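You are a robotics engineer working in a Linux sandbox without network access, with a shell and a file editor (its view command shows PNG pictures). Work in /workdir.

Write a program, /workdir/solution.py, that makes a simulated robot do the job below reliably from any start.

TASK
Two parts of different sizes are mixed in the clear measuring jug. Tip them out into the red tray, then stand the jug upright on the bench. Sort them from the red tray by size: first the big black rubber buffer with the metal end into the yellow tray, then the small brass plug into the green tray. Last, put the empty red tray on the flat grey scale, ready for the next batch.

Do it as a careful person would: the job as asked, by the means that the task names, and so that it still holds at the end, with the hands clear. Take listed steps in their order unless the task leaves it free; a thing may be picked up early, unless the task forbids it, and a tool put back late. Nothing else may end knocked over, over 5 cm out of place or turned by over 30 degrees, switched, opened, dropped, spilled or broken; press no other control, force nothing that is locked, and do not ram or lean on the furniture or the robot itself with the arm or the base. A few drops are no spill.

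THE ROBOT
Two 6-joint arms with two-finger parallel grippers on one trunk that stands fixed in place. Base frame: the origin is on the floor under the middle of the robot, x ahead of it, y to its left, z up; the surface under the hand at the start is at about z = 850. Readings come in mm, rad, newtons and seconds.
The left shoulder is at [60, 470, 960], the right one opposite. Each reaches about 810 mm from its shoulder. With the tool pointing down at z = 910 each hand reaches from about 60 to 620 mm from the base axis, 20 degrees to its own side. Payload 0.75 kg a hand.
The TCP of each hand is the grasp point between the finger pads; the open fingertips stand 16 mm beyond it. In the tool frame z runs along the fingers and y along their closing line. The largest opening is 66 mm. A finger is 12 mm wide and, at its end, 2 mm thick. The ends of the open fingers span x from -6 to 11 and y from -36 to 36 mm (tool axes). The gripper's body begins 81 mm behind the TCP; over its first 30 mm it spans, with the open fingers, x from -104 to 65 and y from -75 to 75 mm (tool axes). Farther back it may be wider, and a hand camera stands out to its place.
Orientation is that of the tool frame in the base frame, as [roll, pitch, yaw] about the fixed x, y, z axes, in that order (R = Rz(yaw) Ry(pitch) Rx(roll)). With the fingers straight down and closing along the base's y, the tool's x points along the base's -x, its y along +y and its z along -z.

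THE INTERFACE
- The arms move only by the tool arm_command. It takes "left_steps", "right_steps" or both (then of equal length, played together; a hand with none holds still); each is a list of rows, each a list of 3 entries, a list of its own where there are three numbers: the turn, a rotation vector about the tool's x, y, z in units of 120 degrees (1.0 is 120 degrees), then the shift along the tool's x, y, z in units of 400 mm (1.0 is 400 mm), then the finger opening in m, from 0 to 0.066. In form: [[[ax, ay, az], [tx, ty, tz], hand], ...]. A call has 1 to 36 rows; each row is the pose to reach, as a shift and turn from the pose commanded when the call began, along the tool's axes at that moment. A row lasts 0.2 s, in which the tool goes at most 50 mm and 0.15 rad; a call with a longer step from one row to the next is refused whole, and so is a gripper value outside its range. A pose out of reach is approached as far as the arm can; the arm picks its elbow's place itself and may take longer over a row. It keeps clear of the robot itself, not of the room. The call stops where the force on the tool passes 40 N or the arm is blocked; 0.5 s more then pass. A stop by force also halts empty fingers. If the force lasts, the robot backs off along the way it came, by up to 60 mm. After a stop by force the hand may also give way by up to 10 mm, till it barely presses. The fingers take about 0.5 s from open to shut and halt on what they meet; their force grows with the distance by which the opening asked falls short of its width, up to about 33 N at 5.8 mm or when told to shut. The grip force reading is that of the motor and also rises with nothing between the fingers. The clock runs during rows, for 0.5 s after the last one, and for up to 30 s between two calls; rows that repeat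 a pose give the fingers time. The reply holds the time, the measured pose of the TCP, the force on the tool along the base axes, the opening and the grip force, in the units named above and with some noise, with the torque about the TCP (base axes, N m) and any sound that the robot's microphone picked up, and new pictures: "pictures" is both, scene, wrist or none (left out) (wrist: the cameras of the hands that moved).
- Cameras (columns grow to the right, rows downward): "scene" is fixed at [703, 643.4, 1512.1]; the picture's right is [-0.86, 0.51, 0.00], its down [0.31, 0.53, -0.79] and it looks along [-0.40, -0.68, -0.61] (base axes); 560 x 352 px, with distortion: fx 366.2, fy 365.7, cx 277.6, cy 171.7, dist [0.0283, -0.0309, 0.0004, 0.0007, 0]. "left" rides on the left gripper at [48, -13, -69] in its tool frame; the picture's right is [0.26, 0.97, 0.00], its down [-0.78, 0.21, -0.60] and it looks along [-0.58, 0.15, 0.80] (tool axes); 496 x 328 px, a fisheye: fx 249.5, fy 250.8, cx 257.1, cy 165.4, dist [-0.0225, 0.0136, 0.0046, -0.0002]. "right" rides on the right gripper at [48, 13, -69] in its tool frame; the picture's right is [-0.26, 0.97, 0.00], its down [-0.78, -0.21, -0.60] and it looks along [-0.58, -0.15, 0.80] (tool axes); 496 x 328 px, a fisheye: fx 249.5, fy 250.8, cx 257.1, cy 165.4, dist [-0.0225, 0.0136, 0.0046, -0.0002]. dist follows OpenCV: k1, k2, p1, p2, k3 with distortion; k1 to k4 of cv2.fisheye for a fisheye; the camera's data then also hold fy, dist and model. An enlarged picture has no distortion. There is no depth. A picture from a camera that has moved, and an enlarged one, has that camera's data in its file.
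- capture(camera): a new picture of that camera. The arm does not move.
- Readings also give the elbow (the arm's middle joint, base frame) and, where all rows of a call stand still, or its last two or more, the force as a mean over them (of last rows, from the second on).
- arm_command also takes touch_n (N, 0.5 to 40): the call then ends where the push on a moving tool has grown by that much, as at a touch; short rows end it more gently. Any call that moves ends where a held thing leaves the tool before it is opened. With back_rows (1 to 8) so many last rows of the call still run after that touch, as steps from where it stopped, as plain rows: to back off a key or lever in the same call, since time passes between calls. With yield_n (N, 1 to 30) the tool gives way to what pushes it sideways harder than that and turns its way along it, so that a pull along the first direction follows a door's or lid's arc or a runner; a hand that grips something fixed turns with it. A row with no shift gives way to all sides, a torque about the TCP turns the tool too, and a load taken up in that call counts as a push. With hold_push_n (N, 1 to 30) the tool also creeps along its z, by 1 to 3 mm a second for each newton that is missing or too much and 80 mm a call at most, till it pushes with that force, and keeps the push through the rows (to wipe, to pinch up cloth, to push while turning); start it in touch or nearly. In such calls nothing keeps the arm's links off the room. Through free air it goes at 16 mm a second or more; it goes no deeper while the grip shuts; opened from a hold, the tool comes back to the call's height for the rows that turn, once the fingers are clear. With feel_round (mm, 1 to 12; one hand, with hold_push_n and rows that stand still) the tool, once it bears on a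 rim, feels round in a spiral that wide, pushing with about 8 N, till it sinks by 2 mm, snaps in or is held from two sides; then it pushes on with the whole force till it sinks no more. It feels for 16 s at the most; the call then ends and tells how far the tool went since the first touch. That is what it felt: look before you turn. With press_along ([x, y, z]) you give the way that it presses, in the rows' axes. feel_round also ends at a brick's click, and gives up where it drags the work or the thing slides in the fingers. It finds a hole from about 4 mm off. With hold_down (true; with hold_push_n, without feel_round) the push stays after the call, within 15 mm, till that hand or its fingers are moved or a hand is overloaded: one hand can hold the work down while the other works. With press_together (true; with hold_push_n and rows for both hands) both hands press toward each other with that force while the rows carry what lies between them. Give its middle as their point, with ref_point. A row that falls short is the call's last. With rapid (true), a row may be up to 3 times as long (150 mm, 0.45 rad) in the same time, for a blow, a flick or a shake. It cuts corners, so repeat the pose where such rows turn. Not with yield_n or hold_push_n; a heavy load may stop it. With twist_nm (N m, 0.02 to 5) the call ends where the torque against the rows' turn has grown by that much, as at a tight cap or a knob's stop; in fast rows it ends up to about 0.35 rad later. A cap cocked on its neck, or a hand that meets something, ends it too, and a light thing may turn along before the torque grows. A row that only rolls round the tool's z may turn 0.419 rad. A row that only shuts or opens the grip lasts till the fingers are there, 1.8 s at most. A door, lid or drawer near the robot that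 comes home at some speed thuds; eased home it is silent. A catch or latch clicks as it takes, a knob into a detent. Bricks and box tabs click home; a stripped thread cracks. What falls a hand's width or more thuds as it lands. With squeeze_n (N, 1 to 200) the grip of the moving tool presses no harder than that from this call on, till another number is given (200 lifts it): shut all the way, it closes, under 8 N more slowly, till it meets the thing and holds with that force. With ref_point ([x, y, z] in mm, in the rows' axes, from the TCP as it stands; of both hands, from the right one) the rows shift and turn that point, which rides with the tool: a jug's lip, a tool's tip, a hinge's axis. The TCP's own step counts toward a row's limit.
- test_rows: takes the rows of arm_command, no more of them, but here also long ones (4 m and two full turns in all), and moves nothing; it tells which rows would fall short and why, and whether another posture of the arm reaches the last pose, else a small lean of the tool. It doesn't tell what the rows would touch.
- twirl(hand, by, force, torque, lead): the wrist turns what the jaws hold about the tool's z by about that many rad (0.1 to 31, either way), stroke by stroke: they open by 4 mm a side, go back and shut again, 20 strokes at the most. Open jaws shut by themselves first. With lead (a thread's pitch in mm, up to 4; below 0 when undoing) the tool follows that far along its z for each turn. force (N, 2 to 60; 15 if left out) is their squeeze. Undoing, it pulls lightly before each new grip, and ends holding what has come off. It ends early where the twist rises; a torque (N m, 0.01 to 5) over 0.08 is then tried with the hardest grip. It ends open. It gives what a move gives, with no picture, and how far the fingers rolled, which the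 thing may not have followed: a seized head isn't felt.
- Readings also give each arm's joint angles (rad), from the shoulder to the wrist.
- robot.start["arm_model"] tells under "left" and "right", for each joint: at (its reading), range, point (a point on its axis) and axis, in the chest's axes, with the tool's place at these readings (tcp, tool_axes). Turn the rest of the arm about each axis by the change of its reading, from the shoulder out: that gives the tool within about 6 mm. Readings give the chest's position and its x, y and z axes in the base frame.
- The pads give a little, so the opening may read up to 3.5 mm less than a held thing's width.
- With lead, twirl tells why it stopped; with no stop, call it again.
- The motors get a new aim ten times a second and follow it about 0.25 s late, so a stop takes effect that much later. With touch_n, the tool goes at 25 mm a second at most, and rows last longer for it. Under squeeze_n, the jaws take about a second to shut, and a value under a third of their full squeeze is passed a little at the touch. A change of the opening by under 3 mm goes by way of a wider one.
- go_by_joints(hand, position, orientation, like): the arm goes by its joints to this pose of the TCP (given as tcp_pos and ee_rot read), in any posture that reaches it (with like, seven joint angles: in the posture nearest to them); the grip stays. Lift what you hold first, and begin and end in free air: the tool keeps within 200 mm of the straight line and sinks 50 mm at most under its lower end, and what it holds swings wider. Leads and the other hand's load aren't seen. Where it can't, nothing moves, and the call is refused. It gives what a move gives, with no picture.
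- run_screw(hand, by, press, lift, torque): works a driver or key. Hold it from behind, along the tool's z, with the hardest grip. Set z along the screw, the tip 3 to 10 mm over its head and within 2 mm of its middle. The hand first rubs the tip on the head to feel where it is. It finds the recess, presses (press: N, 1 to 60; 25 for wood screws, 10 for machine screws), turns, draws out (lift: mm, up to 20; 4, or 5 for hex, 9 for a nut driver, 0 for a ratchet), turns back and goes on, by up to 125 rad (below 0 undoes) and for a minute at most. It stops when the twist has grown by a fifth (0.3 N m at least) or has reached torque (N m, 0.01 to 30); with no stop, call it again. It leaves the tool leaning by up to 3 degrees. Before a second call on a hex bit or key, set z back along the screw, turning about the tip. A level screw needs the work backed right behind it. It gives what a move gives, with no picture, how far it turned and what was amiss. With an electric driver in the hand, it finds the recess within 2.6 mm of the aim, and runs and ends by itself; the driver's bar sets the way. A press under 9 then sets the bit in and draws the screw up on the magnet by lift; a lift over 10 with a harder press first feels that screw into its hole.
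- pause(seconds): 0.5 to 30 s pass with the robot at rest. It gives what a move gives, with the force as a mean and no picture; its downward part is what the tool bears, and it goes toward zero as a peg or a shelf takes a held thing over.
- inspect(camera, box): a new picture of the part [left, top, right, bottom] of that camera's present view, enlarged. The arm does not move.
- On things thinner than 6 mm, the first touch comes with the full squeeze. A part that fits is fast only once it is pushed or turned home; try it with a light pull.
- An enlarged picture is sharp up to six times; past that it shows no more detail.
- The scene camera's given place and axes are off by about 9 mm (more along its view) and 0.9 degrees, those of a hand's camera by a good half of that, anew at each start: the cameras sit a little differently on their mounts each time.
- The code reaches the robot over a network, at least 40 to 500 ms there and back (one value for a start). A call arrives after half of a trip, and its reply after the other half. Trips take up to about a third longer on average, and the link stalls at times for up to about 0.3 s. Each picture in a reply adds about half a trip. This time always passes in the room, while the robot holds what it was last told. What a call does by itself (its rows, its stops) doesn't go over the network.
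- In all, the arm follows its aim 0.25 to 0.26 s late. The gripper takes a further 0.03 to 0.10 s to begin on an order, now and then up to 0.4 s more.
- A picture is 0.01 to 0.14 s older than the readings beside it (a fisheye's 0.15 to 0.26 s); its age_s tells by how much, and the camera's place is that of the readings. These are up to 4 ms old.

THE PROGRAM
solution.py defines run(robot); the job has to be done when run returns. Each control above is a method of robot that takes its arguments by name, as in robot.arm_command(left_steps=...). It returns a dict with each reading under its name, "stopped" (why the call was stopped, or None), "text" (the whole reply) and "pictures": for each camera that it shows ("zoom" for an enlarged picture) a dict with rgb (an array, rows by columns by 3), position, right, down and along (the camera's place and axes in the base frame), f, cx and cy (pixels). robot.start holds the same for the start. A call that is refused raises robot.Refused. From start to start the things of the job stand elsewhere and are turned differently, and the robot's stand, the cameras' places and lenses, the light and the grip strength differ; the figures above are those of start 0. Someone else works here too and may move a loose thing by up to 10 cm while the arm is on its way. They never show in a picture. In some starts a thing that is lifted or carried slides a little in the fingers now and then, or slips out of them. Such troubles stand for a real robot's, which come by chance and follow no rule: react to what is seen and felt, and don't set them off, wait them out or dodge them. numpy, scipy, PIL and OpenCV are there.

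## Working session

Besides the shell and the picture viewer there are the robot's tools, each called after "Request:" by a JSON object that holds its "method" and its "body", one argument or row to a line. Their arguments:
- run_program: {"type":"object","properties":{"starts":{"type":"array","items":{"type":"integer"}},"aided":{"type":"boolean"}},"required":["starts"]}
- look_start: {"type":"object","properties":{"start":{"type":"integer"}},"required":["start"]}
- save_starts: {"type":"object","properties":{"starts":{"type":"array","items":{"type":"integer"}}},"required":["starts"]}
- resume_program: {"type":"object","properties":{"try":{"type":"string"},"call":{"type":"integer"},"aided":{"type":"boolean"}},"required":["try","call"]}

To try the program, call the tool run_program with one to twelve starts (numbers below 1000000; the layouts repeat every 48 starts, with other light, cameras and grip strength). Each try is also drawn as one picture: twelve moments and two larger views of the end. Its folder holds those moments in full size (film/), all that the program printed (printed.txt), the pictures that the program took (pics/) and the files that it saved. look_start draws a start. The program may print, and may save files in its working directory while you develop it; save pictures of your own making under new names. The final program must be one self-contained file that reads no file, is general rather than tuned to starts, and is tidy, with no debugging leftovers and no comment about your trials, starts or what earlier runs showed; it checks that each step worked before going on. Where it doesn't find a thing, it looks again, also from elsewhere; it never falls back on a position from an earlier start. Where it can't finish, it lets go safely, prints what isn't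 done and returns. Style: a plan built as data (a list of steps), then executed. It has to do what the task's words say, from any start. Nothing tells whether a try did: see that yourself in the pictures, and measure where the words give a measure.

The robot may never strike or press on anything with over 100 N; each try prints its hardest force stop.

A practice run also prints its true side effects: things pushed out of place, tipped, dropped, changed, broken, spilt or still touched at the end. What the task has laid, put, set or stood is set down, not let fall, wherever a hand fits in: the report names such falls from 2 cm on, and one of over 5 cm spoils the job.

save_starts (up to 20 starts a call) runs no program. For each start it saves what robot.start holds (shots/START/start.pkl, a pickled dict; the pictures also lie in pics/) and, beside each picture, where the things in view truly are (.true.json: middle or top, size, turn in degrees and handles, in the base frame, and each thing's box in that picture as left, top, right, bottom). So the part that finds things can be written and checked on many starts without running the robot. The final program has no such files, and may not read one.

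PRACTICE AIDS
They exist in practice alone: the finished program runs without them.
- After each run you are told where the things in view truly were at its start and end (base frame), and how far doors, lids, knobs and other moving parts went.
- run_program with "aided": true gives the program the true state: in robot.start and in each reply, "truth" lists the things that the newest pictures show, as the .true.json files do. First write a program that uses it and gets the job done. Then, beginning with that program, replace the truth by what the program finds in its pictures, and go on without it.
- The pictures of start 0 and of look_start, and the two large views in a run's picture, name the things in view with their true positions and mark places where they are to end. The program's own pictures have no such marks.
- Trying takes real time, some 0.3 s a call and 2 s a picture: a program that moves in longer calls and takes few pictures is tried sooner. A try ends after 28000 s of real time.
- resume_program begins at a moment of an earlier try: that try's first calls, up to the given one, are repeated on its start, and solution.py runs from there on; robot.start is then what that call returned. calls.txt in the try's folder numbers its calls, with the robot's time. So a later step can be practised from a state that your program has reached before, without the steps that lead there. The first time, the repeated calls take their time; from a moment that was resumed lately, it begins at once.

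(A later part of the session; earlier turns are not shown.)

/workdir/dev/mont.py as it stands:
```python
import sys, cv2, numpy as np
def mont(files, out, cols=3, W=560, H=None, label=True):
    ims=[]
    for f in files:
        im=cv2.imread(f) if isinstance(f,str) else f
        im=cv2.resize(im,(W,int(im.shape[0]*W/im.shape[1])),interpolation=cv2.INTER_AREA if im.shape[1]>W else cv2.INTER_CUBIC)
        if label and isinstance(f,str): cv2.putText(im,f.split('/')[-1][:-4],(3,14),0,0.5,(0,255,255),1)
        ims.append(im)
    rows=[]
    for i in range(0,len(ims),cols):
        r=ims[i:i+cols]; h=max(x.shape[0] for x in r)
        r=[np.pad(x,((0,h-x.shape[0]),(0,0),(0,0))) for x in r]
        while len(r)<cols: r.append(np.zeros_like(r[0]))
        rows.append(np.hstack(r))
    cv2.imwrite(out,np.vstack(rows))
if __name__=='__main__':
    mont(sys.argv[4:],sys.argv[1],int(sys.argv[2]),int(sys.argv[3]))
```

```bash
cd /workdir; cat src/h_pour.py src/i_grips.py; cat dev/hook.py dev/sh.py dev/lib.py
```

```text
# ---------------------------------------------------------------- carrying and tipping the jug

JUG_LIP, JUG_GRIP = np.array([64.0, 0, JUG_HEIGHT]), np.array([-95.0, 0, 90])
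JUG_POINTS = np.vstack([JUG_BODY, JUG_HANDLE])
JUG_CLEAR = BENCH + TRAY_HEIGHT + 15
SAFE_TILT, LEVEL_TILT, FULL_TILT = rad(65), rad(88), rad(125)


def handle_grip(side):
    """The tool's pose in the jug's frame: across the handle from one side, camera on top."""
    return frame(leaning(-side * np.pi / 2, rad(60), np.pi), JUG_GRIP) @ frame(position=(0, 0, 3) - PAD)


def aloft(jug):
    """The jug's pose at the height where it passes over trays, though it droops from its handle."""
    lowest = carry(jug, JUG_BODY)[:, 2].min() - 20 * max(jug[2, 2], 0) ** 2
    return shifted(jug, (JUG_CLEAR - lowest) * UP)


def tipped(tray, azimuth, twist, tilt):
    """The jug, twisted about its axis and tilted towards an azimuth, its lip drawing back to a tray's near wall."""
    way = turn_z(azimuth)[:, 0]
    room = (TRAY_HALF / np.maximum(abs(way @ tray[:3, :2]), 1e-6)).min()
    back = np.interp(tilt, (SAFE_TILT, LEVEL_TILT), (-30, min(room - 36, 35)))
    axes = turn_z(azimuth) @ turn_y(tilt)
    return aloft(frame(axes @ turn_z(twist), tray[:3, 3] - back * way - axes @ JUG_LIP))


def jug_way(start, end, held):
    """Tool poses that carry the jug, held at this pose in the tool's frame, over everything on the bench."""
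    return [aloft(tool @ held) @ inv(held) for tool in between(start @ inv(held), end @ inv(held), 22, 0.08)]


def plan_pour(hand, jug, tray, held):
    """The merit, azimuth and twist of the easiest way to tip, preferably by the spout and square to a wall."""
    def merit(azimuth, twist):
        poses = [tipped(tray, azimuth, twist, tilt) for tilt in (SAFE_TILT, *np.linspace(LEVEL_TILT, FULL_TILT + 0.1, 5))]
        least = min(ease(hand, pose @ inv(held)) for pose in poses)
        if least > 0:
            least = min(least, *(ease(hand, pose) for pose in jug_way(aloft(jug), poses[0], held)[::2]))
        if least <= 0:
            return -1.0
        return (min(least, 0.2) + 0.2 * min(least, 0.4)
                - 0.12 * abs(wrap(azimuth - place_of(tray)[2], np.pi / 2)) - 0.2 * abs(twist))

    return max((merit(*way), *way) for way in itertools.product(rad(np.arange(0, 360, 5)), rad([0, -25, 25])))


def bare(view, jug, place):
    """Whether a view shows plain bench, or only the jug itself, around a place."""
    light = view.colour.sum(2) / view.grey.sum()
    plain = (np.ptp(view.colour, axis=2) < 0.08 * view.colour.sum(2)) & (light > 0.55)
    plain = np.maximum(plain * view.clear, view.mask(carry(jug, JUG_POINTS)))
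    return sample(plain, view.project(carry(standing(place), np.vstack([ring(r, 0) for r in (20, 40, 55, 70)]))), 0).mean() > 0.95


# ---------------------------------------------------------------- choosing how to take and leave things

WALL_DEPTH, WALL_GAP = 15.0, 16.0
Grasp = namedtuple("Grasp", "merit hand pose gap width")
# Where a part can be pinched, as (place on its axis, height over its axis, width): across it, and by its ends.
ACROSS = {"buffer": [(z, 0, 40) for z in (-22, -16, -10, -3)] + [(12, 0, 8), (19, 0, 8)],
          "plug": [(-12, 0, 31), (-8, 0, 31), (3, 0, 24), (7, 0, 24), (12, 0, 24)]}
ENDS = {"buffer": [(-10, 14, 30), (0, 0, 50)], "plug": [(0, 4, 30)]}
# Points on a shut finger from the middle of its tip, the same whichever way round the hand is.
FINGER_SKIN = np.array([(x * (5 + 0.3 * back), outer * (1.2 + 0.39 * back), -back)
                        for back in (0, 3, 6, 9, 12, 16, 20, 25, 31, 38, 48, 60)
                        for x, outer in ((-1, 0), (0, 0), (1, 0), (-1, 1), (1, 1))])


def from_part(name, pose, points):
    x, y, z = np.moveaxis(carry(inv(pose), points), -1, 0)
    return np.min([beyond(np.hypot(x, y) - rod.radius, abs(z - (rod.low + rod.high) / 2) - (rod.high - rod.low) / 2)
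                   for rod in PARTS[name]], axis=0)


def from_trays(trays, place, points):
    """How far points are from the trays; the one that holds the place counts as a pit, the others as blocks."""
    distance = np.full(points.shape[:-1], np.inf)
    for pose in trays.values():
        if (depth := depth_in(pose, place)) > -90:
            x, y, z = np.moveaxis(carry(inv(pose), points), -1, 0)
            out = abs(x) - TRAY_HALF[0], abs(y) - TRAY_HALF[1]
            sides = [-np.maximum(*out) - TRAY_WALL] if depth > 0 else out
            distance = np.minimum(distance, beyond(*sides, z - TRAY_HEIGHT))
    return distance


def finger_skin(gaps):
    """For each gap, points on both fingers, from the middle between their tips."""
    one = FINGER_SKIN + np.multiply.outer(gaps, (0, 0.5, 0))[..., None, :]
    return np.concatenate([one, one * (1, -1, 1)], axis=-2)


def tool_poses(axes, tips):
    """The two tool poses whose fingers lie along these axes with the middle between their tips at a point."""
    return [frame(axes @ turn_z(flip), tips) @ frame(position=-PAD - FINGER_TIP * UP) for flip in (0, np.pi)]


def pinch_axes(name, pose):
    """Tool axes with which a part might be pinched, each with the places that suit it."""
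    lines = [(way, ACROSS[name]) for way in ring(1, 0, 48)[:24] @ pose[:3, :3].T] + [(pose[:3, 2], ENDS[name])]
    for closing, sites in lines:
        down = unit(closing * closing[2] - UP)
        for lean in rad(np.arange(-40, 41, 8)):
            along = turn(lean * closing) @ down
            if abs(closing[2]) < 0.65 and along[2] < -0.74:
                yield np.c_[np.cross(closing, along), closing, along], sites


def plan_grasp(cell, name, pose, others, favoured=(), near=None):
    """The surest grasp of a part among other parts, or None; if an arm is near, one much as it stands."""
    trays, place, grasps = cell.trays, pose[:3, 3], []
    for axes, sites in pinch_axes(name, pose):
        if near and min(norm(turn_vector(near.aim[:3, :3].T @ axes @ turn_z(flip))) for flip in (0, np.pi)) > 0.25:
            continue
        z, over, width, depth, aside, margin = np.array(
            [(*site, *rest) for site in sites for rest in itertools.product((4, 8, 12), (0, -3, 3), (1.7, 3, 4.5, 7))]).T
        tips = place + np.outer(z, pose[:3, 2]) + np.outer(depth - over, axes[:, 2]) + np.outer(aside, axes[:, 0])
        skin = finger_skin(width + 2 * margin)
        points = tips[:, None] + skin @ axes.T
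        room = np.min([from_trays(trays, place, points)] + [from_part(*other, points) for other in others.items()], axis=0)
        room = np.minimum(room - 0.06 * skin[..., 2], points[..., 2] - floor_at(trays, place) + 1)
        room = np.minimum(room, from_part(name, pose, points) + 0.3).min(1)
        lever = norm(np.cross(tips - np.outer(depth, axes[:, 2]) - carry(pose, (0, 0, -4)), axes[:, 1]), axis=1)
        merits = (room.clip(max=3.5) + 0.25 * room.clip(3.5, 7) + 0.15 * depth.clip(max=10) - 0.05 * lever
                  - 0.15 * abs(aside) - 0.7 * (width < 10) - 0.7 * (width > 45) - 2 * (1 + axes[2, 2]) - 2 * axes[2, 1] ** 2)
        k = merits.argmax()
        for arm, tool in itertools.product([near] if near else cell.arms.values(), tool_poses(axes, tips[k])):
            if room[k] < -0.5 or near and near.aim[:3, 0] @ tool[:3, 0] < 0:
                continue
            comfort = min(arm.comfort(tool), arm.comfort(backed(tool, HOVER)), arm.comfort(shifted(tool, 45 * UP)))
            if comfort > 0.1:
                merit = merits[k] + 1.5 * min(comfort, 0.7) + 1.2 * (arm.hand in favoured) - 0.03 * arm.effort(tool)
                grasps.append(Grasp(merit, arm.hand, tool, width[k] + 2 * margin[k], width[k]))
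    return max(grasps, key=lambda grasp: grasp.merit, default=None)


def plan_release(cell, arm, name, held, gap, tray, others):
    """The tool's pose that rests a held part on a tray's floor, with room to open the fingers to a gap; or None."""
    best, heading = (-np.inf, None), heading_to(arm.hand, tray[:3, 3])
    for lean, roll, x, y in itertools.product(rad([0, 12, 22, 30, 37, 44]), rad(np.arange(0, 360, 30)),
                                              (0, -25, 25, -48, 48), (0, -22, 22)):
        part = resting(name, leaning(heading, lean, roll) @ held[:3, :3], carry(tray, (x, y, 0)), TRAY_FLOOR + 1)
        tool = part @ inv(held)
        if ease(arm.hand, tool) < 0.03:
            continue
        skin = carry(tool, finger_skin(gap) + PAD + FINGER_TIP * UP)
        rise = max(TRAY_FLOOR + 2 - skin[:, 2].min(), 0) * UP
        tool, points = shifted(tool, rise), np.vstack([skin, carry(part, PART_POINTS[name])]) + rise
        room = np.min([from_trays(cell.trays, part[:3, 3], points)] + [from_part(*other, points) for other in others.items()])
        merit = 0.04 * min(room, 20) - 0.03 * (part[2, 3] + rise[2] - BENCH) - 0.004 * np.hypot(x, y) - 0.03 * arm.effort(tool)
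        if room > 3 and merit + 1 > best[0]:
            comfort = min(arm.comfort(tool), arm.comfort(shifted(tool, 50 * UP)), arm.comfort(backed(tool, HOVER)))
            if comfort > 0.1:
                best = max(best, (merit + min(comfort, 0.8) / 0.8, tool), key=lambda item: item[0])
    return best[1]


def on_scale(scale, quarters):
    """A tray's pose on the middle of the scale's pan, turned by so many right angles."""
    return scale @ frame(turn_z(quarters * np.pi / 2))


def plan_tray_move(cell, name):
    """How to pinch a tray's wall and stand it on the scale: the hand, the grip in the tray's frame and its turn."""
    tray, best = cell.trays[name], (-np.inf, None)
    neighbours = {other: pose for other, pose in cell.trays.items() if other != name}
    for wall, along, lean in itertools.product(range(4), (0, -20, 20), rad([0, -12, 12, -24, 24, -34, 34])):
        side = turn_z(wall * np.pi / 2)
        tips = side @ (TRAY_HALF[wall % 2] - TRAY_WALL / 2, along, TRAY_HEIGHT - WALL_DEPTH)
        axes = side @ leaning(np.pi / 2, lean)
        room = from_trays(neighbours, tray[:3, 3], carry(tray, tips + finger_skin(WALL_GAP) @ axes.T)).min()
        for arm, grip, quarters in itertools.product(cell.arms.values(), tool_poses(axes, tips), range(4)):
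            ends = [tray @ grip, on_scale(cell.scale, quarters) @ grip]
            if min(ease(arm.hand, pose) for pose in ends) < 0.03:
                continue
            comfort = min(arm.comfort(pose) for pose in ends + [backed(end, HOVER) for end in ends])
            twist = abs(arm.joints(ends[0]) - arm.joints(ends[1])).max()
            merit = (min(comfort, 0.8) + 0.1 * min(room, 6) + 0.6 * (quarters % 2) + 0.3 * (wall % 2)
                     - 0.25 * twist - 0.008 * abs(along) - 0.3 * abs(lean) - 0.02 * arm.effort(ends[0]))
            if comfort > 0.1 and room > -1:
                best = max(best, (merit, (arm.hand, grip, quarters)), key=lambda item: item[0])
    return best[1]



# ---- dev hook
import pickle as _pk, time as _time, traceback as _tb
LOG=[]; NOTES=[]; KEPT=[]; SPY=[]; JL=[]
def _fmt(x):
    if isinstance(x,np.ndarray) and x.shape==(4,4): return '<%s tilt%.0f yaw%.0f>'%(_fmt(x[:3,3]),np.degrees(np.arccos(np.clip(x[2,2],-1,1))),np.degrees(place_of(x)[2]))
    if isinstance(x,np.ndarray): return np.array2string(x,precision=1,suppress_small=True,max_line_width=200) if x.size<10 else 'arr'
    if isinstance(x,(float,np.floating)): return f'{x:.2f}'
    if isinstance(x,(tuple,list)): return '('+' '.join(map(_fmt,x))+')'
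    if isinstance(x,Arm): return x.hand
    if isinstance(x,View): return 'view'
    return str(x)
def note(*a): NOTES.append(f"[{len(LOG)-1}] "+' '.join(map(_fmt,a)))
def keep(tag,v):
    S=SPY[1].survey
    KEPT.append(dict(tag=tag,camera=v.camera,picture=v.picture,pose=v.pose.copy(),arms=v.arms,gaps=v.gaps,mount=v.mount,call=len(LOG)-1,truth=SPY[0].truth,trays={n:S.tray(n) for n in S.TRAYS},extra=dict(grey=v.grey),
        jug=SPY[1].jug,scale=SPY[1].scale,loads={n:a.pose@a.load.held for n,a in SPY[1].carried.items()},tools={h:a.pose for h,a in SPY[1].arms.items()}))
_ci=Cell.__init__
def _c(self,robot): _ci(self,robot); SPY[:]=[robot,self]
Cell.__init__=_c
class Spy:
    def __init__(s,r): s._r=r; s.start=r.start; s.Refused=r.Refused; s.truth=r.start.get('truth'); LOG.append(('start',{},r.start))
    def __getattr__(s,n):
        f=getattr(s._r,n)
        def g(**kw):
            r=f(**kw); LOG.append((n,kw,r))
            if r.get('truth'): s.truth=r['truth']
            if r.get('stopped'): note('STOPPED',r['stopped'])
            if 'sound' in r['text'] or 'heard' in r['text']: note('SOUND',[l for l in r['text'].split('\n') if 'sound' in l or 'heard' in l])
            return r
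        return g
def _wrap(owner,name,show):
    f=getattr(owner,name) if owner else globals()[name]
    def g(*a,**k):
        try: r=f(*a,**k)
        except Trouble as t:
            if not hasattr(t,'_n'): t._n=1; note('TROUBLE in',name,t)
            raise
        s=show(r,*a,**k)
        if s is not None: note(name,*s)
        return r
    setattr(owner,name,g) if owner else globals().__setitem__(name,g)
def _look(v,c,cam):
    keep(f'w{len(LOG)-1}',v); S=c.survey
    return (cam,''.join(n[0] for n in sorted(S.seen)),'MOVED %s'%S.moved if S.moved else '','red',S.state[S.SLOTS['red']]*[1,1,57.3])
_wrap(Cell,'look',_look); _wrap(Cell,'enlarge',lambda v,*a:keep(f'z{len(LOG)-1}',v))
for _n in ('spot_jug','spot_scale','plan_tray_move'): _wrap(None,_n,lambda r,*a,**k:(r,))
_wrap(None,'fit_part',lambda r,v,t,n,*a:(n,len(v),*r))
_wrap(None,'plan_grasp',lambda r,c,n,*a,**k:(n,r))
_rj,_rs=refit_jug,refit_scale
def _top(): 
    import sys; return sys._getframe(3).f_code.co_name
_wrap(None,'refit_jug',lambda r,*a:r if _top()!='spot_jug' else None)
_wrap(None,'refit_scale',lambda r,*a:r if _top()=='see_scale' else None)
_wrap(Arm,'close_in',lambda r,a,p,*g:(a.hand,"err",(inv(p)@a.pose)[:3,3],'gap',a.opening))
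_wrap(Arm,'put_down',lambda r,a,p,g:(a.hand,p))
_wrap(Job,'let_go',lambda r,*a:())
def _f(r,self,poses,touching=False):
    JL.append(dict(h=self.hand,call=len(LOG)-1,touch=touching,wanted=self.wanted.copy(),way=self.way.copy(),bias=self.bias.copy(),q=read_joints(self.cell.reading,self.hand),err=self.pose[:3,3]-self.aim[:3,3],aim=self.aim,load=self.load and self.load.name,gap=self.opening))
    if touching: return (self.hand,'touch err',self.pose[:3,3]-self.aim[:3,3])
_wrap(Arm,'follow',_f)
_att=attempt
def attempt(job,action,*a):
    note('==',action.__name__,*a); r=_att(job,action,*a)
    if r: note('FAILED',r)
    return r
_run=run
def run(robot):
    t0=_time.process_time()
    try: _run(Spy(robot))
    except Exception: note(_tb.format_exc()); print('CRASH')
    note('cpu',_time.process_time()-t0)
    for _,_,r in LOG[1:]: r.pop('pictures',None)
    _pk.dump((LOG,JL,KEPT),open('log.pkl','wb')); open('notes.txt','w').write('\n'.join(NOTES)+'\n')
"""sh.py run tag... [-c cols] [-w W]: kept views with overlays"""
from lib import *
a=sys.argv[1:]; cols,W=3,520
if '-c' in a: i=a.index('-c'); cols=int(a[i+1]); del a[i:i+2]
if '-w' in a: i=a.index('-w'); W=int(a[i+1]); del a[i:i+2]
ims=[]
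def dots(im,v,P,c):
    P=P[(P-v.pose[:3,3])@v.pose[:3,2]>5]
    for q in v.project(P).clip(-1e4,1e4): cv2.circle(im,tuple((q*8).astype(int)),8,c,-1,cv2.LINE_AA,3)
for t in a:
    if t[0] in '0123456789':
        K={k['tag']:k for k in pickle.load(open(f'/workdir/runs/{t}/log.pkl','rb'))[2]}; V=kept(t); run=t; continue
    v,k=V[t],K[t]; im=bgr(v)
    for n,T in {**k['trays'],**{n:p for n,p in k['loads'].items() if n in k['trays']}}.items(): dots(im,v,carry(T,tray_solid()[1::2]),(255,255,255))
    if k['scale'] is not None: dots(im,v,carry(k['scale'],SCALE_LINES[0][::2]),(255,0,255))
    J=k['loads'].get('jug',k['jug'])
    if J is not None: dots(im,v,carry(J,jug_lines(carry(inv(J),v.pose[:3,3]))[0][::2]),(255,0,255))
    for n,p in k['loads'].items():
        if n in PARTS: dots(im,v,carry(p,PART_POINTS[n]),(255,255,0))
    cv2.putText(im,run[4:]+' '+t,(5,18),0,0.6,(0,255,255),2); ims.append(im)
mont(ims,'m.png',cols,W)
import glob,pickle,json,time,sys
for f in sorted(glob.glob('/workdir/src/[a-y]_*.py')): exec(compile(open(f).read(),f,'exec'))
from mont import mont
np.set_printoptions(precision=2,suppress=True,linewidth=170)
def shot(i): return pickle.load(open(f'/workdir/shots/{i}/start.pkl','rb'))
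def truth(i):
    th={}
    for c in ['scene','left','right']:
        for t in json.load(open(f'/workdir/shots/{i}/pics/000_{c}.true.json'))['things']:
            th[(t['name'],tuple(t.get('centre',t.get('top'))))]=t
    return list(th.values())
def layout(tr):
    T=[(t['centre'][0],t['centre'][1],np.radians(t['yaw'])) for t in tr if t['name']=='parts tray']; d={}
    if len(T)==3:
        red=min(T,key=lambda t:t[0]+0.5*t[1]); T.remove(red); T.sort(key=lambda t:t[1])
        d=dict(red=red,green=T[0],yellow=T[1])
    for t in tr:
        if t['name']=='measuring jug': a=np.radians(t['yaw']+180); d['jug']=(t['centre'][0]+14.5*np.cos(a),t['centre'][1]+14.5*np.sin(a),a)
        if t['name']=='flat scale pan': d['pan']=(t['top'][0],t['top'][1],np.radians(t['yaw']))
    return {k:np.array(v) for k,v in d.items()}
LAY=[layout(truth(i)) for i in range(48)]
def kept(run):
    K=pickle.load(open(f'/workdir/runs/{run}/log.pkl','rb'))[2]; out={}
    for k in K:
        v=View.__new__(View); v.camera,v.picture,v.rgb=k['camera'],k['picture'],k['picture']['rgb']; v.given=camera_pose(v.picture); v.pose=k['pose']; v.focal=v.picture['f']
        v.arms,v.gaps,v.mount=k['arms'],k['gaps'],k['mount']; v.__dict__.update(k.get('extra',{})); v.truth=k['truth']; v.trays=k['trays']; v.call=k['call']; out[k['tag']]=v
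    return out
def bgr(v): return v.rgb[...,::-1].copy()
```

```bash
cd /workdir; cat src/j_job.py
```

```text
# ---------------------------------------------------------------- the job

LOOKOUTS = [np.array([x, y, BENCH]) for x, y in ((350, 200), (400, -200), (470, 0), (330, 380), (330, -380))]
HANDLE_GAP = 36.0


def lookouts(expected):
    """Points to search around: where a thing is expected, then the rest of the bench from there outwards."""
    expected = np.r_[expected[:2], BENCH]
    return [expected] + sorted((point for point in LOOKOUTS if norm(point - expected) > 60),
                               key=lambda point: norm(point - expected))


class Job(Cell):
    """The steps of the job. Each checks its own result, raises Trouble if it is wrong, and can be begun again."""

    def __init__(self, robot):
        super().__init__(robot)
        self.jug_spots, self.parts, self.found_in = [], {}, {}

    def get_bearings(self):
        survey = self.survey
        for point in [None, *LOOKOUTS]:
            if point is not None:
                self.look_at(point, 420)
            for hand in sorted(set(SIDE) - survey.known):
                survey.learn_mount(survey.view(hand, self.robot.capture(camera=hand)["pictures"][hand], self.reading))
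            for camera in ("scene", *SIDE):
                self.look(camera)
            if survey.known >= {*SIDE, *Survey.TRAYS}:
                return
        raise Trouble("the trays or the fingers cannot be made out")

    def find_tray(self, name, hand=None):
        """A close view of a tray."""
        for point in lookouts(self.trays[name][:3, 3]):
            expected = self.trays[name][:3, 3]
            view = self.look_at(point, 270 if norm(point - expected) < 60 else 420, hand)
            if name in self.survey.seen:
                middle = self.trays[name][:3, 3]
                return view if norm(middle - point) < 60 else self.look_at(middle, 270, hand)
        raise Trouble(f"the {name} tray is not to be seen")

    # ---- the jug

    def find_jug(self):
        """Find the standing jug, and bare places near it where it would be out of the way."""
        for point in lookouts(LOOKOUTS[0] if self.jug is None else self.jug[:3, 3]):
            wide = self.look_at(point, 420)
            support, place = spot_jug(wide, point, 230)
            if support > 0.4:
                self.jug = standing(place)
                view = self.look_at(carry(self.jug, (-30, 0, 60)), 300, like=leaning(place[2] - np.pi / 2, 0.6)[:, 2])
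                support, place = refit_jug(self.enlarge(view, carry(self.jug, JUG_POINTS)), place)
                if support > 0.5:
                    self.jug = standing(place)
                    spots = [place + (x, y, 0) for y in range(120, -121, -30) for x in (15, 45)]
                    self.jug_spots = [spot for spot in spots if bare(wide, self.jug, spot)] + [place]
                    return
        raise Trouble("the jug is not to be seen standing")

    def jug_room(self, place):
        return -max(depth_in(tray, place) for tray in self.trays.values()) - 55

    def jug_in_place(self, arm):
        """Whether the hand that is poised at the jug's handle sees it there; small errors are put right."""
        support, place = refit_jug(self.look(arm.hand), place_of(self.jug), (3e-4, 3e-3, 5))
        if support > 0.32:
            self.jug = standing(place)
        return support > 0.32

    def take_jug(self, tray):
        """Lift the jug by its handle, with a hold that allows tipping it into a tray."""
        holds = [(plan_pour(hand, self.jug, self.trays[tray], inv(handle_grip(side)))[0], hand, side)
                 for hand, side in itertools.product(SIDE, (1, -1))
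                 if min(ease(hand, backed(self.jug @ handle_grip(side), by)) for by in (0, 70)) > 0.05]
        if not holds or max(holds)[0] < -0.5:
            raise Trouble("no hand can take the jug and tip it")
        _, hand, side = max(holds)
        arm, grip = self.use(hand), handle_grip(side)
        arm.travel(shifted(backed(self.jug @ grip, 85), 80 * UP))
        arm.line(backed(self.jug @ grip, 70), 15)
        if not self.jug_in_place(arm):
            raise Trouble("the jug is no longer where it was")
        arm.close_in(self.jug @ grip, HANDLE_GAP, 3, 14)
        arm.take("jug", self.jug, JUG_POINTS)
        self.jug = None
        arm.line(aloft(arm.aim @ arm.load.held) @ inv(arm.load.held), 12)
        return arm

    def jug_spot(self, arm):
        """The pose in which to stand the carried jug: far from the trays, and easy to reach."""
        def merit(jug):
            tool = jug @ inv(arm.load.held)
            slack = min(ease(arm.hand, pose) for pose in (tool, backed(tool, 70), shifted(tool, 70 * UP)))
            room = self.jug_room(jug[:2, 3])
            return -9 if slack < 0.05 or room < 5 else min(slack, 0.35) + min(room, 220) / 400

        return max((standing(spot + (0, 0, turned)) for spot in self.jug_spots for turned in (0, 0.2, 0.4)), key=merit)

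    def carry_jug(self, arm, jug):
        arm.follow(jug_way(arm.aim @ arm.load.held, jug, arm.load.held))

    def watch(self, tray, arm):
        """The pose of a tray that may have been nudged, by whichever camera sees it."""
        self.survey.loosen(tray, 15)
        for camera in ("scene", arm.hand):
            self.look(camera)
            if tray in self.survey.seen:
                break
        return self.trays[tray]

    def tip_jug(self, arm, tray, last):
        """Tip the carried jug slowly over a tray, keeping its lip over the tray, and tilt it back."""
        held, pose = arm.load.held, self.trays[tray]
        for _ in range(3):
            merit, *way = plan_pour(arm.hand, arm.aim @ held, pose, held)
            if merit < -0.5:
                raise Trouble(f"the jug cannot be tipped over the {tray} tray")
            self.carry_jug(arm, tipped(pose, *way, SAFE_TILT))
            planned, pose = pose, self.watch(tray, arm)
            if norm(pose[:3, 3] - planned[:3, 3]) < 20:
                break
        arm.follow([tipped(pose, *way, tilt) @ inv(held) for tilt in np.linspace(SAFE_TILT, LEVEL_TILT, 13)])
        for tilt in np.linspace(LEVEL_TILT, last, 7)[1:]:
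            arm.follow(between(arm.aim, tipped(self.watch(tray, arm), *way, tilt) @ inv(held), 8, 0.02))
        pose = self.watch(tray, arm)
        arm.follow([tipped(pose, *way, tilt) @ inv(held) for tilt in np.linspace(last, SAFE_TILT, 15)[1:]])

    def pour(self, tray):
        self.find_jug()
        arm = self.take_jug(tray)
        for last in (FULL_TILT, FULL_TILT + 0.1):
            self.tip_jug(self.use(arm.hand), tray, last)
            self.carry_jug(arm, aloft(self.jug_spot(arm)))
            view = self.find_tray(tray)
            view = self.enlarge(view, carry(self.trays[tray], TRAY_CORNERS))
            self.parts = dict.fromkeys(PARTS, self.trays[tray])
            if all([self.see_part(name, view, self.trays[tray][:3, 3], 105) for name in PARTS]):
                return

    def set_jug_down(self, arm):
        jug = self.jug_spot(arm)
        self.carry_jug(arm, aloft(jug))
        arm.put_down(jug @ inv(arm.load.held), HANDLE_GAP)
        self.jug = jug
        arm.line(backed(arm.aim, 15))
        stands = self.jug_in_place(arm)
        arm.line(arm.within_reach(shifted(backed(arm.aim, 15), 80 * UP)))
        return stands

    def stand_jug(self, tray):
        if "jug" in self.carried and self.set_jug_down(self.carried["jug"]):
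            return
        self.find_jug()
        if self.jug_room(self.jug[:2, 3]) < -5 and not self.set_jug_down(self.take_jug(tray)):
            raise Trouble("the jug is not seen standing where it was put")

    # ---- the parts

    def see_part(self, name, view, middle, reach):
        """Whether a view shows a part within reach of a middle; if so, its pose and its tray are noted."""
        for place in spot_part([view], self.trays, name, middle, reach)[:2]:
            pose, quality = fit_part([view], self.trays, name, place)
            tray = next((tray for tray, at in self.trays.items() if depth_in(at, pose[:2, 3]) > 0), None)
            if quality > (0.3 if tray else 0.42):
                self.parts[name], self.found_in[name] = pose, tray
                return True
        return False

    def find_part(self, name, hand):
        """Find a part, in the trays nearest to where it was and then on the bench. Returns a close view of it."""
        last = self.parts[name][:2, 3]
        for tray in sorted(self.trays, key=lambda tray: -depth_in(self.trays[tray], last)):
            wide = self.find_tray(tray, hand)
            view = self.enlarge(wide, carry(self.trays[tray], TRAY_CORNERS))
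            if self.see_part(name, view, self.trays[tray][:3, 3], 105):
                return view
            if self.see_part(name, wide, self.trays[tray][:3, 3], 220):
                return self.enlarge(wide, self.parts[name][:3, 3] + ring(90, 0))
        for point in lookouts(last):
            wide = self.look_at(point, 330, hand)
            if self.see_part(name, wide, point, 220):
                return self.enlarge(wide, self.parts[name][:3, 3] + ring(90, 0))
        raise Trouble(f"the {name} is not to be seen")

    def measure_part(self, name, view):
        """The pose of a found part and of any part beside it, with the help of a view from another side."""
        middle, before = self.parts[name][:3, 3], self.trays
        wide = self.look_at(middle, 270, view.camera, unlike=unit(middle - view.pose[:3, 3]))
        if (tray := self.found_in[name]) is not None:
            change = self.trays[tray] @ inv(before[tray])
            middle, view.pose = carry(change, middle), change @ view.pose
        views, poses = [view, self.enlarge(wide, middle + ring(80, 0))], {}
        for part in PARTS:
            for place in spot_part(views, self.trays, part, middle, 25 if part == name else 75)[:1]:
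                pose, quality = fit_part(views, self.trays, part, place)
                if quality > 0.4:
                    poses[part] = pose
        if name not in poses:
            raise Trouble(f"the {name} is no longer where it was")
        return poses.pop(name), poses

    def take_part(self, name, pose, others, favoured):
        """Lift a part, by a favoured hand if one has a good grasp."""
        grasp = plan_grasp(self, name, pose, others, favoured)
        if grasp is None:
            raise Trouble(f"the fingers cannot get at the {name}")
        arm = self.use(grasp.hand)
        arm.travel(backed(grasp.pose, HOVER))
        view = self.enlarge(self.look(arm.hand), pose[:3, 3] + ring(50, 0))
        seen, quality = fit_part([view], self.trays, name, pose[:3, 3], pose)
        others = {other: shifted(at, seen[:3, 3] - pose[:3, 3]) for other, at in others.items()}
        grasp = plan_grasp(self, name, seen, others, near=arm)
        if quality < 0.42 or grasp is None:
            raise Trouble(f"the {name} is no longer where it was")
        for tray in self.trays:
            if depth_in(self.trays[tray], seen[:2, 3]) > -30:
                self.survey.loosen(tray, 3)
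        arm.line(backed(grasp.pose, HOVER), 10)
        arm.close_in(grasp.pose, grasp.gap, max(grasp.width - 11, 3), grasp.width + 8)
        arm.take(name, seen, PART_POINTS[name])
        self.found_in[name] = None
        arm.line(shifted(arm.aim, 45 * UP), 8)
        return arm

    def leave_part(self, arm, tray, others):
        """Set the carried part down in a tray and look at it there. False if the hand cannot reach that."""
        name, held, gap = arm.load.name, arm.load.held, min(arm.opening + 16, OPEN)
        for _ in range(4):
            planned = self.trays[tray]
            goal = plan_release(self, arm, name, held, gap, planned, others)
            if goal is None:
                return False
            arm.travel(shifted(goal, 45 * UP))
            self.look(arm.hand)
            if tray not in self.survey.seen:
                self.look("scene")
            change = self.trays[tray] @ inv(planned)
            if norm(carry(change, goal[:3, 3]) - goal[:3, 3]) < 12:
                arm.put_down(change @ goal, gap)
                self.parts[name] = change @ goal @ held
                self.see_part(name, self.look(arm.hand), self.parts[name][:3, 3], 70)
                return True
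        raise Trouble(f"the {tray} tray does not stay in one place")

    def bring(self, name, tray):
        """Move a part into a tray; a hand that can take it but not reach there moves it to an open place first."""
        for _ in range(4):
            if self.found_in.get(name) == tray:
                return
            able = [hand for hand in sorted(SIDE, key=lambda hand: norm(shoulder(hand) - self.trays[tray][:3, 3]))
                    if plan_release(self, self.arms[hand], name, frame(position=(3, 0, 8)), 50, self.trays[tray], {}) is not None]
            view = self.find_part(name, able[0] if able else None)
            if self.found_in[name] != tray:
                pose, others = self.measure_part(name, view)
                arm = self.take_part(name, pose, others, able)
                if not any(self.leave_part(arm, target, others) for target in (tray, "red")):
                    raise Trouble(f"the {arm.hand} hand cannot reach the {tray} tray")
        if self.found_in.get(name) != tray:
            raise Trouble(f"the {name} has not arrived in the {tray} tray")

    # ---- the scale

    def see_scale(self, view, least):
        """Whether a view shows the scale where it is thought to be; small errors are put right."""
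        support, place = refit_scale(view, place_of(self.scale), 0)
        if support > least:
            self.scale = standing(place, SCALE_TOP)
        return support > least

    def find_scale(self):
        for point in lookouts(LOOKOUTS[1] if self.scale is None else self.scale[:3, 3]):
            view = self.look_at(point, 400)
            view.blind([carry(pose, TRAY_CORNERS) for pose in self.trays.values()])
            support, place = spot_scale(view, point, 230)
            if support > 0.45:
                self.scale = standing(place, SCALE_TOP)
                view = self.enlarge(view, carry(self.scale, SCALE_LINES[0]))
                view.blind([carry(pose, TRAY_CORNERS) for pose in self.trays.values()])
                if self.see_scale(view, 0.6):
                    return
        raise Trouble("the scale is not to be seen")

    def level_at(self, place):
        """The height of what is under a place: the scale or the bench."""
        over = self.scale is not None and (abs(carry(inv(self.scale), np.r_[place[:2], 0])[:2]) < 85).all()
        return SCALE_TOP if over else BENCH

    def weighed(self, name):
        """Whether a tray was just seen on the middle of the scale, clear of its button."""
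        pose = inv(self.scale) @ self.trays[name]
        return name in self.survey.seen and norm(pose[:3, 3]) < 15 and depth_in(pose, SCALE_BUTTON) < -16

    def take_tray(self, name):
        """Lift a tray by one wall. Returns the arm and the right angles by which the tray will stand on the scale."""
        self.find_tray(name)
        if (move := plan_tray_move(self, name)) is None:
            raise Trouble(f"no hand can bring the {name} tray to the scale")
        hand, grip, quarters = move
        arm, planned = self.use(hand), self.trays[name]
        arm.travel(backed(planned @ grip, HOVER))
        self.look(hand)
        if name not in self.survey.seen or norm((self.trays[name] @ grip - planned @ grip)[:3, 3]) > 15:
            raise Trouble(f"the {name} tray is no longer where it was")
        self.survey.loosen(name, 3)
        arm.close_in(self.trays[name] @ grip, WALL_GAP, 0.8, 6)
        arm.take(name, self.trays[name], tray_solid())
        arm.line(shifted(arm.aim, 45 * UP), 8)
        return arm, quarters

    def put_on_scale(self, name):
        self.find_scale()
        self.survey.heights[name] = self.level_at(self.trays[name][:2, 3])
        if self.weighed(name):
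            return
        arm, quarters = self.take_tray(name)
        arm.travel(shifted(on_scale(self.scale, quarters) @ inv(arm.load.held), 35 * UP))
        if not self.see_scale(self.look(arm.hand), 0.42):
            raise Trouble("the scale is no longer where it was")
        goal = on_scale(self.scale, quarters)
        arm.put_down(goal @ inv(arm.load.held), WALL_GAP + 4)
        self.survey.put(name, goal)
        view = self.look_at(goal[:3, 3], 300, arm.hand)
        view.blind([carry(self.trays[name], TRAY_CORNERS)])
        if not (self.see_scale(view, 0.5) and self.weighed(name)):
            raise Trouble(f"the {name} tray is not seen on the middle of the scale")

    # ---- getting clear

    def let_go(self, lost=False):
        """Put back what is still held, note where what was lost should be, and draw the hands up."""
        for name, arm in self.carried.items():
            if not lost:
                try:
                    if name == "jug":
                        self.set_jug_down(arm)
                    else:
                        arm.put_down(arm.load.home, min(arm.opening + 12, OPEN))
                    continue
                except Slipped:
                    pass
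            pose, arm.load = arm.pose @ arm.load.held, None
            if name == "jug":
                self.jug = standing(place_of(pose))
            elif name in PARTS:
                self.parts[name] = pose
            else:
                self.survey.put(name, standing(place_of(pose), self.level_at(pose[:2, 3])))
        for arm in self.arms.values():
            if arm.gap < OPEN or self.headroom(carry(arm.pose, fingers(OPEN))) < 0:
                arm.grip(max(arm.gap, min(arm.opening + 10, OPEN)), 2)
                arm.withdraw()
                arm.line(arm.within_reach(shifted(arm.aim, 60 * UP)))

    def stand_clear(self):
        for arm in self.arms.values():
            arm.park()


Step = namedtuple("Step", "words action arguments")
PLAN = [Step("find the trays", Job.get_bearings, ()),
        Step("tip the parts out of the jug into the red tray", Job.pour, ("red",)),
        Step("stand the jug upright on the bench", Job.stand_jug, ("red",)),
        Step("have the buffer in the red tray", Job.bring, ("buffer", "red")),
        Step("have the plug in the red tray", Job.bring, ("plug", "red")),
        Step("put the buffer into the yellow tray", Job.bring, ("buffer", "yellow")),
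        Step("put the plug into the green tray", Job.bring, ("plug", "green")),
        Step("put the red tray on the scale", Job.put_on_scale, ("red",)),
        Step("take the hands clear", Job.stand_clear, ())]
TRIES = 5


def attempt(job, action, *arguments):
    """Do something; returns what went wrong, or None."""
    try:
        action(job, *arguments)
    except (Trouble, job.robot.Refused) as trouble:
        return trouble
    return None


def run(robot):
    job = Job(robot)
    for number, step in enumerate(PLAN):
        for _ in range(TRIES):
            if (trouble := attempt(job, step.action, *step.arguments)) is None:
                break
            print(f"Could not {step.words}: {trouble}.")
            if attempt(job, Job.let_go, isinstance(trouble, Slipped)):
                attempt(job, Job.let_go)
        else:
            if not job.carried:
                attempt(job, Job.stand_clear)
            print("Not done:", "; ".join(left.words for left in PLAN[number:]) + ".")
            return
    print("Done.")
```

```bash
cd /workdir; cat runs/010_start19/notes.txt | cut -c1-170| head -90; echo; cat runs/010_start31/notes.txt | cut -c1-170 | head -90
```

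```text
[0] == get_bearings
[3] look scene gry  red [278.5 -41.4 -66.3]
[4] look left ry  red [278.4 -32.9 -66.1]
[5] look right gr  red [279.2 -29.8 -66.1]
[5] == pour red
[8] look left gy  red [277.8 -29.7 -66. ]
[8] spot_jug (0.74 [324.8 216.5   1.6])
[10] look left gry  red [276.  -29.8 -66. ]
[11] refit_jug 0.68 [322.5 216.4   1.6]
[15] look left g  red [276.  -29.4 -66. ]
[15] refit_jug 0.52 [322.6 213.4   1.6]
[20] follow left touch err [-0.4 -4.3  3.8]
[21] close_in left err [ 3.   4.6 -1.7] gap 6.60
[24] look scene gry  red [275.1 -30.  -66.2]
[26] look scene gry  red [275.1 -30.2 -66.2]
[28] look scene gry  red [275.  -29.9 -66.2]
[30] look scene gry  red [275.1 -30.1 -66.2]
[32] look scene gry  red [270.3  -3.6 -64.7]
[34] look scene gry  red [270.3  -3.4 -64.8]
[36] look scene gry  red [270.4  -3.4 -64.8]
[38] look scene gry  red [270.3  -3.4 -64.8]
[42] look right gr  red [271.2  -3.  -64.7]
[43] fit_part buffer 1 <[183.  -10.5 870.5] tilt89 yaw-145> 0.12
[43] fit_part buffer 1 <[200.2 -97.5 870. ] tilt90 yaw30> 0.15
[43] fit_part plug 1 <[276.2  66.5 868. ] tilt89 yaw27> 0.80
[46] look scene gry  red [270.4  -3.  -65. ]
[48] look scene gry  red [270.5  -3.1 -64.9]
[50] look scene gry  red [270.5  -2.9 -64.9]
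[52] look scene gry  red [270.5  -3.1 -64.8]
[54] look scene gry  red [270.6  -3.1 -64.8]
[56] look scene gry  red [270.6  -3.  -64.8]
[58] look scene gry  red [270.6  -3.1 -64.7]
[60] look scene gry  red [270.6  -3.  -64.7]
[64] look right gr  red [271.4  -2.9 -64.6]
[65] fit_part buffer 1 <[216.2 -35.9 881.4] tilt27 yaw-54> 0.09
[65] fit_part buffer 1 <[ 204.9 -104.4  870. ] tilt90 yaw30> 0.12
[65] fit_part plug 1 <[276.2  66.1 868. ] tilt89 yaw-157> 0.81
[65] == stand_jug red
[69] follow left touch err [ 0.6 -0.8  3.7]
[72] put_down left <[342.7 207.  939.4] tilt120 yaw3>
[74] look left gy  red [270.1  -2.1 -64.6]
[74] refit_jug 0.57 [339.1 304.3   1.6]
[75] == bring buffer red
[78] look right gr  red [270.2  -2.  -64.6]
[79] fit_part buffer 1 <[218.2 -40.3 881.7] tilt32 yaw-54> 0.13
[79] fit_part buffer 1 <[182.7 147.  870. ] tilt103 yaw143> 0.30
[79] fit_part buffer 1 <[178.2 -22.5 879.6] tilt17 yaw-179> 0.11
[79] fit_part buffer 1 <[154.2 120.  868.1] tilt127 yaw-120> 0.00
[82] look right gry  red [269.7  -1.5 -64.7]
[83] fit_part buffer 1 <[276.   -8.5 885.4] tilt20 yaw2> 0.72
[84] == bring plug red
[84] == bring buffer yellow
[88] look left gry  red [270.   -1.3 -64.8]
[89] fit_part buffer 1 <[165.5  29.7 868.3] tilt127 yaw-60> 0.46
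[91] look left gr  red [270.   -1.5 -64.8]
[92] FAILED the buffer is no longer where it was
[92] == g False
[92] let_go
[92] == bring buffer yellow
[94] look left gry  red [269.8  -1.  -64.8]
[95] fit_part buffer 1 <[161.5  39.8 868.3] tilt127 yaw-60> 0.69
[97] look left gr  red [269.6  -1.1 -64.8]
[98] fit_part buffer 2 <[160.5  26.  875.3] tilt76 yaw-155> 0.19
[98] FAILED the buffer is no longer where it was
[98] == g False
[98] let_go
[98] == bring buffer yellow
[100] look left gry  red [269.4  -0.9 -64.8]
[101] fit_part buffer 1 <[199.7 -79.4 870.1] tilt91 yaw-179> 0.34
[101] fit_part buffer 1 <[171.4 -80.1 870. ] tilt90 yaw180> 0.64
[103] look left ry  red [269.5  -0.9 -64.8]
[104] FAILED the buffer is no longer where it was
[104] == g False
[104] let_go
[104] == bring buffer yellow
[106] look left ry  red [269.4  -0.8 -64.7]
[107] fit_part buffer 1 <[174.9   5.7 868.3] tilt127 yaw-60> 0.37
[107] fit_part buffer 1 <[174.9   5.7 868.3] tilt127 yaw-60> 0.37
[107] fit_part buffer 1 <[173.2   4.5 868.4] tilt125 yaw-60> 0.14
[107] fit_part buffer 1 <[ 63.4 180.  871.2] tilt99 yaw-63> 0.99
[110] look left   red [269.4  -0.8 -64.7]
[111] fit_part buffer 2 <[ -0.3 270.  870. ] tilt90 yaw150> 0.92
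[111] plan_grasp buffer (8.86 left <[  1.6 264.3 873.5] tilt180 yaw109> 54.00 40.00)
[113] look left r  red [268.9  -0.5 -64.7]
[114] fit_part buffer 1 <[ 51.7 218.  870. ] tilt90 yaw150> 0.00
[114] plan_grasp buffer (7.72 left <[ 53.6 212.3 873.5] tilt180 yaw109> 54.00 40.00)
[114] FAILED the buffer is no longer where it was
[114] == g False
[114] let_go
[114] == bring buffer yellow

[0] == get_bearings
[3] look scene gry  red [ 313.3 -114.1   18.6]
[4] look left ry  red [ 320.5 -105.8   18.2]
[5] look right gr  red [ 317.  -107.    17.9]
[5] == pour red
[8] look left g  red [ 317.  -109.5   18.1]
[8] spot_jug (0.80 [381.5 152.5   1.6])
[10] look left ry  red [ 315.8 -108.9   18.1]
[11] refit_jug 0.69 [380.8 154.8   1.6]
[16] look right   red [ 315.8 -108.9   18.1]
[16] refit_jug 0.64 [381.6 151.8   1.6]
[21] follow right touch err [ 0.6 -0.2  1.9]
[22] close_in right err [ 1.9 -0.3 -0.2] gap 6.10
[25] look scene gry  red [ 315.2 -110.4   18.9]
[27] look scene gry  red [ 314.4 -110.1   18.3]
[29] look scene gry  red [ 314.1 -110.4   18.3]
[31] look scene gry  red [ 314.  -110.6   18.3]
[33] look scene gry  red [278.4 -75.3   9. ]
[35] look scene gry  red [278.3 -75.7   9.4]
[37] look scene gry  red [278.3 -75.8   9.4]
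[39] look scene gry  red [278.3 -75.9   9.4]
[43] look left   red [278.3 -75.9   9.4]
[45] look left   red [278.3 -75.9   9.4]
[47] look left   red [278.3 -75.9   9.4]
[49] look left   red [278.3 -75.9   9.4]
[51] look left   red [278.3 -75.9   9.4]
[53] look left y  red [279.3 -77.1   9.5]
[53] FAILED the red tray is not to be seen
[53] == g False
[57] follow right touch err [0.2 1.1 6.1]
[60] put_down right <[420.7  68.8 937.6] tilt120 yaw24>
[62] look right gy  red [277.4 -76.3   9.2]
[62] refit_jug 0.64 [379.2 156.5   2. ]
[63] let_go
[63] == pour red
[67] look left y  red [277.4 -76.7   9.3]
[67] spot_jug (0.49 [383.6 153.   -3. ])
[69] look left gy  red [276.5 -78.3   9.4]
[70] refit_jug 0.10 [376.6 157.8  -3. ]
[72] look left gy  red [276.1 -78.7   9.4]
[72] spot_jug (0.77 [378.3 157.3   1.9])
[74] look left gry  red [277.3 -78.4   9.2]
[75] refit_jug 0.57 [374.7 156.    1.9]
[78] look left gy  red [277.6 -78.7   9.3]
[78] refit_jug 0.16 [377.  148.1   2. ]
[78] FAILED the jug is no longer where it was
[78] == g False
[82] let_go
[82] == pour red
[84] look left gry  red [277.4 -78.    9. ]
[84] spot_jug (0.28 [590.2 227.5  -2.7])
[86] look left gry  red [277.2 -77.4   8.8]
[86] spot_jug (0.30 [608.9 149.1   0.7])
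[88] look left gry  red [277.1 -77.5   8.7]
[88] spot_jug (0.28 [536.6 288.3   2.9])
[91] look right gry  red [280.1 -75.1   8.9]
[91] spot_jug (0.36 [ 320.2 -166.5   -2.2])
[93] look right gy  red [279.8 -74.8   8.9]
[93] spot_jug (0.35 [ 389.  -326.5    0.5])
[93] FAILED the jug is not to be seen standing
[93] == g False
[93] let_go
[93] == pour red
[96] look left gy  red [279.8 -74.9   8.9]
[96] spot_jug (0.72 [344.5 188.6   2. ])
[98] look left gy  red [280.  -75.4   8.9]
[99] refit_jug 0.57 [344.9 187.9   2. ]
[102] look left g  red [280.1 -76.3   8.9]
[102] refit_jug 0.05 [346.8 185.5   2. ]
[102] FAILED the jug is no longer where it was
[102] == g False
[102] let_go
[102] == pour red
[104] look left gry  red [279.9 -76.5   8.9]
[104] spot_jug (0.66 [345.4 186.8   2. ])
[106] look left gy  red [280.  -76.5   8.9]
[107] refit_jug 0.61 [342.7 185.5   2. ]
[110] look left g  red [280.  -76.7   8.9]
[110] refit_jug 0.12 [340.7 187.8   2.1]
[110] FAILED the jug is no longer where it was
[110] == g False
[110] let_go
[110] == stand_clear
[111] cpu 81.42
```

```bash
cd /workdir/dev; python sh.py 010_start0 w41 z42 w55 z56 w58 z59 -c 3 -w 520
```

```text
(no output)
```

View /workdir/dev/m.png

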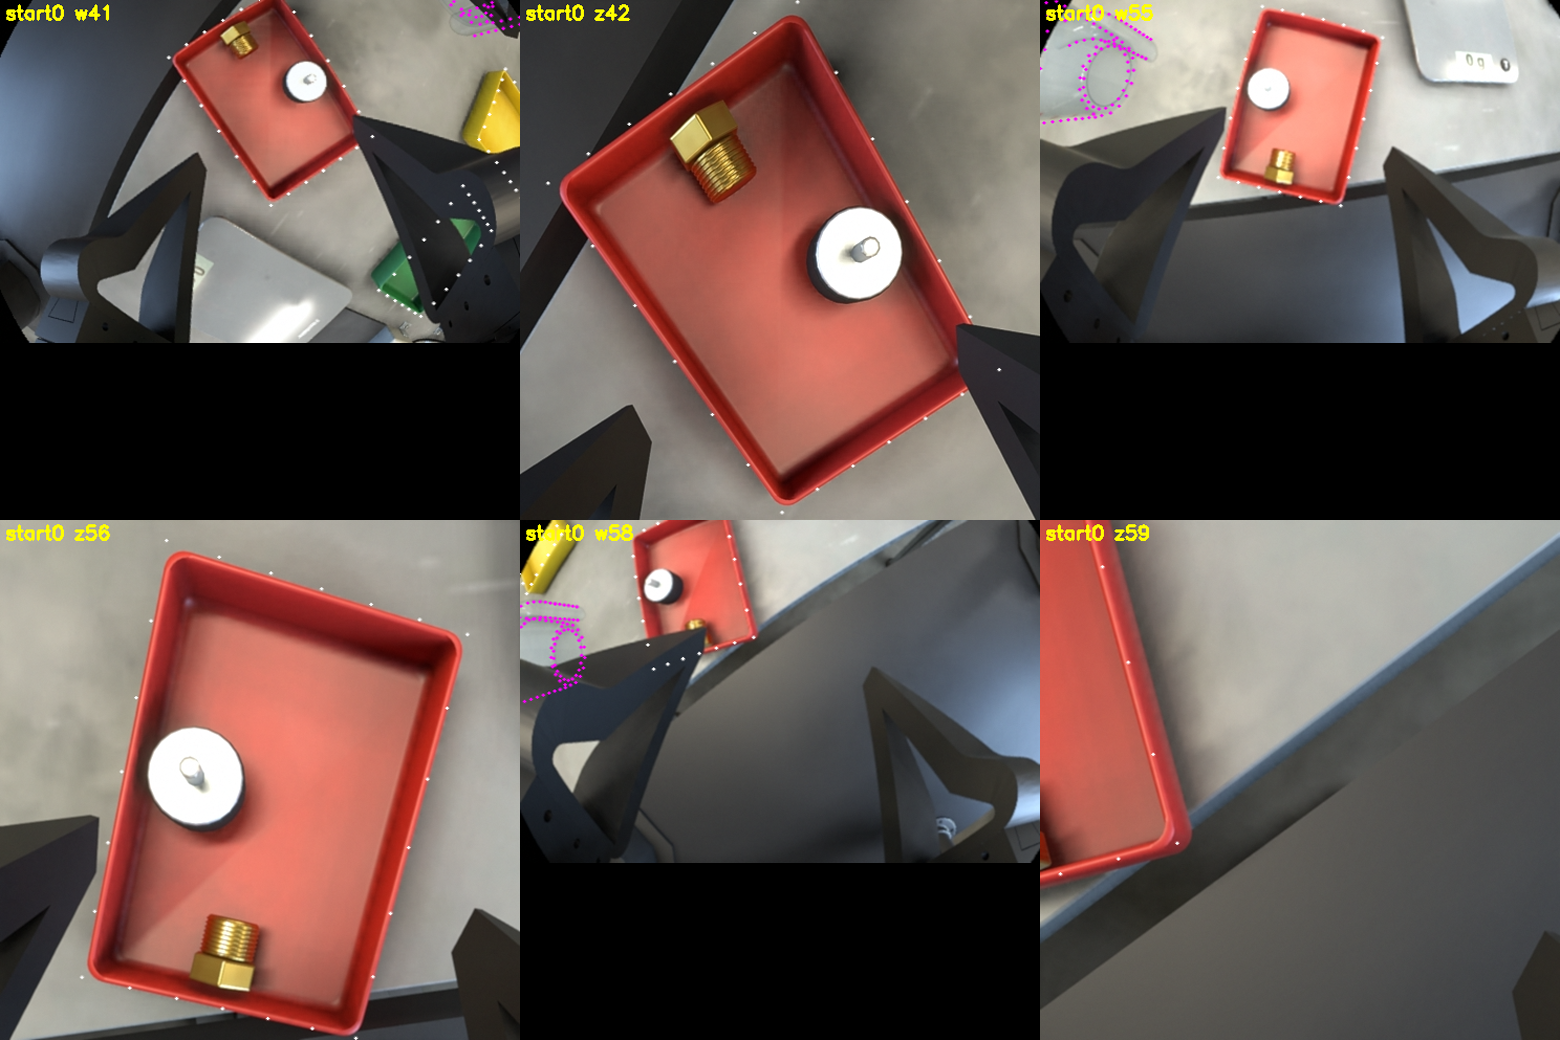

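```bash
cd /workdir/dev; python sh.py 010_start19 z43 z83 z89 010_start31 w33 w43 w45 w75 z75 w78 2>&1 | tail -1; python sh.py 010_start19 z43 z83 z89 010_start31 w33 w43 w45 w74 z75 w78 -c 3 -w 500
```

```text
KeyError: 'w75'
```

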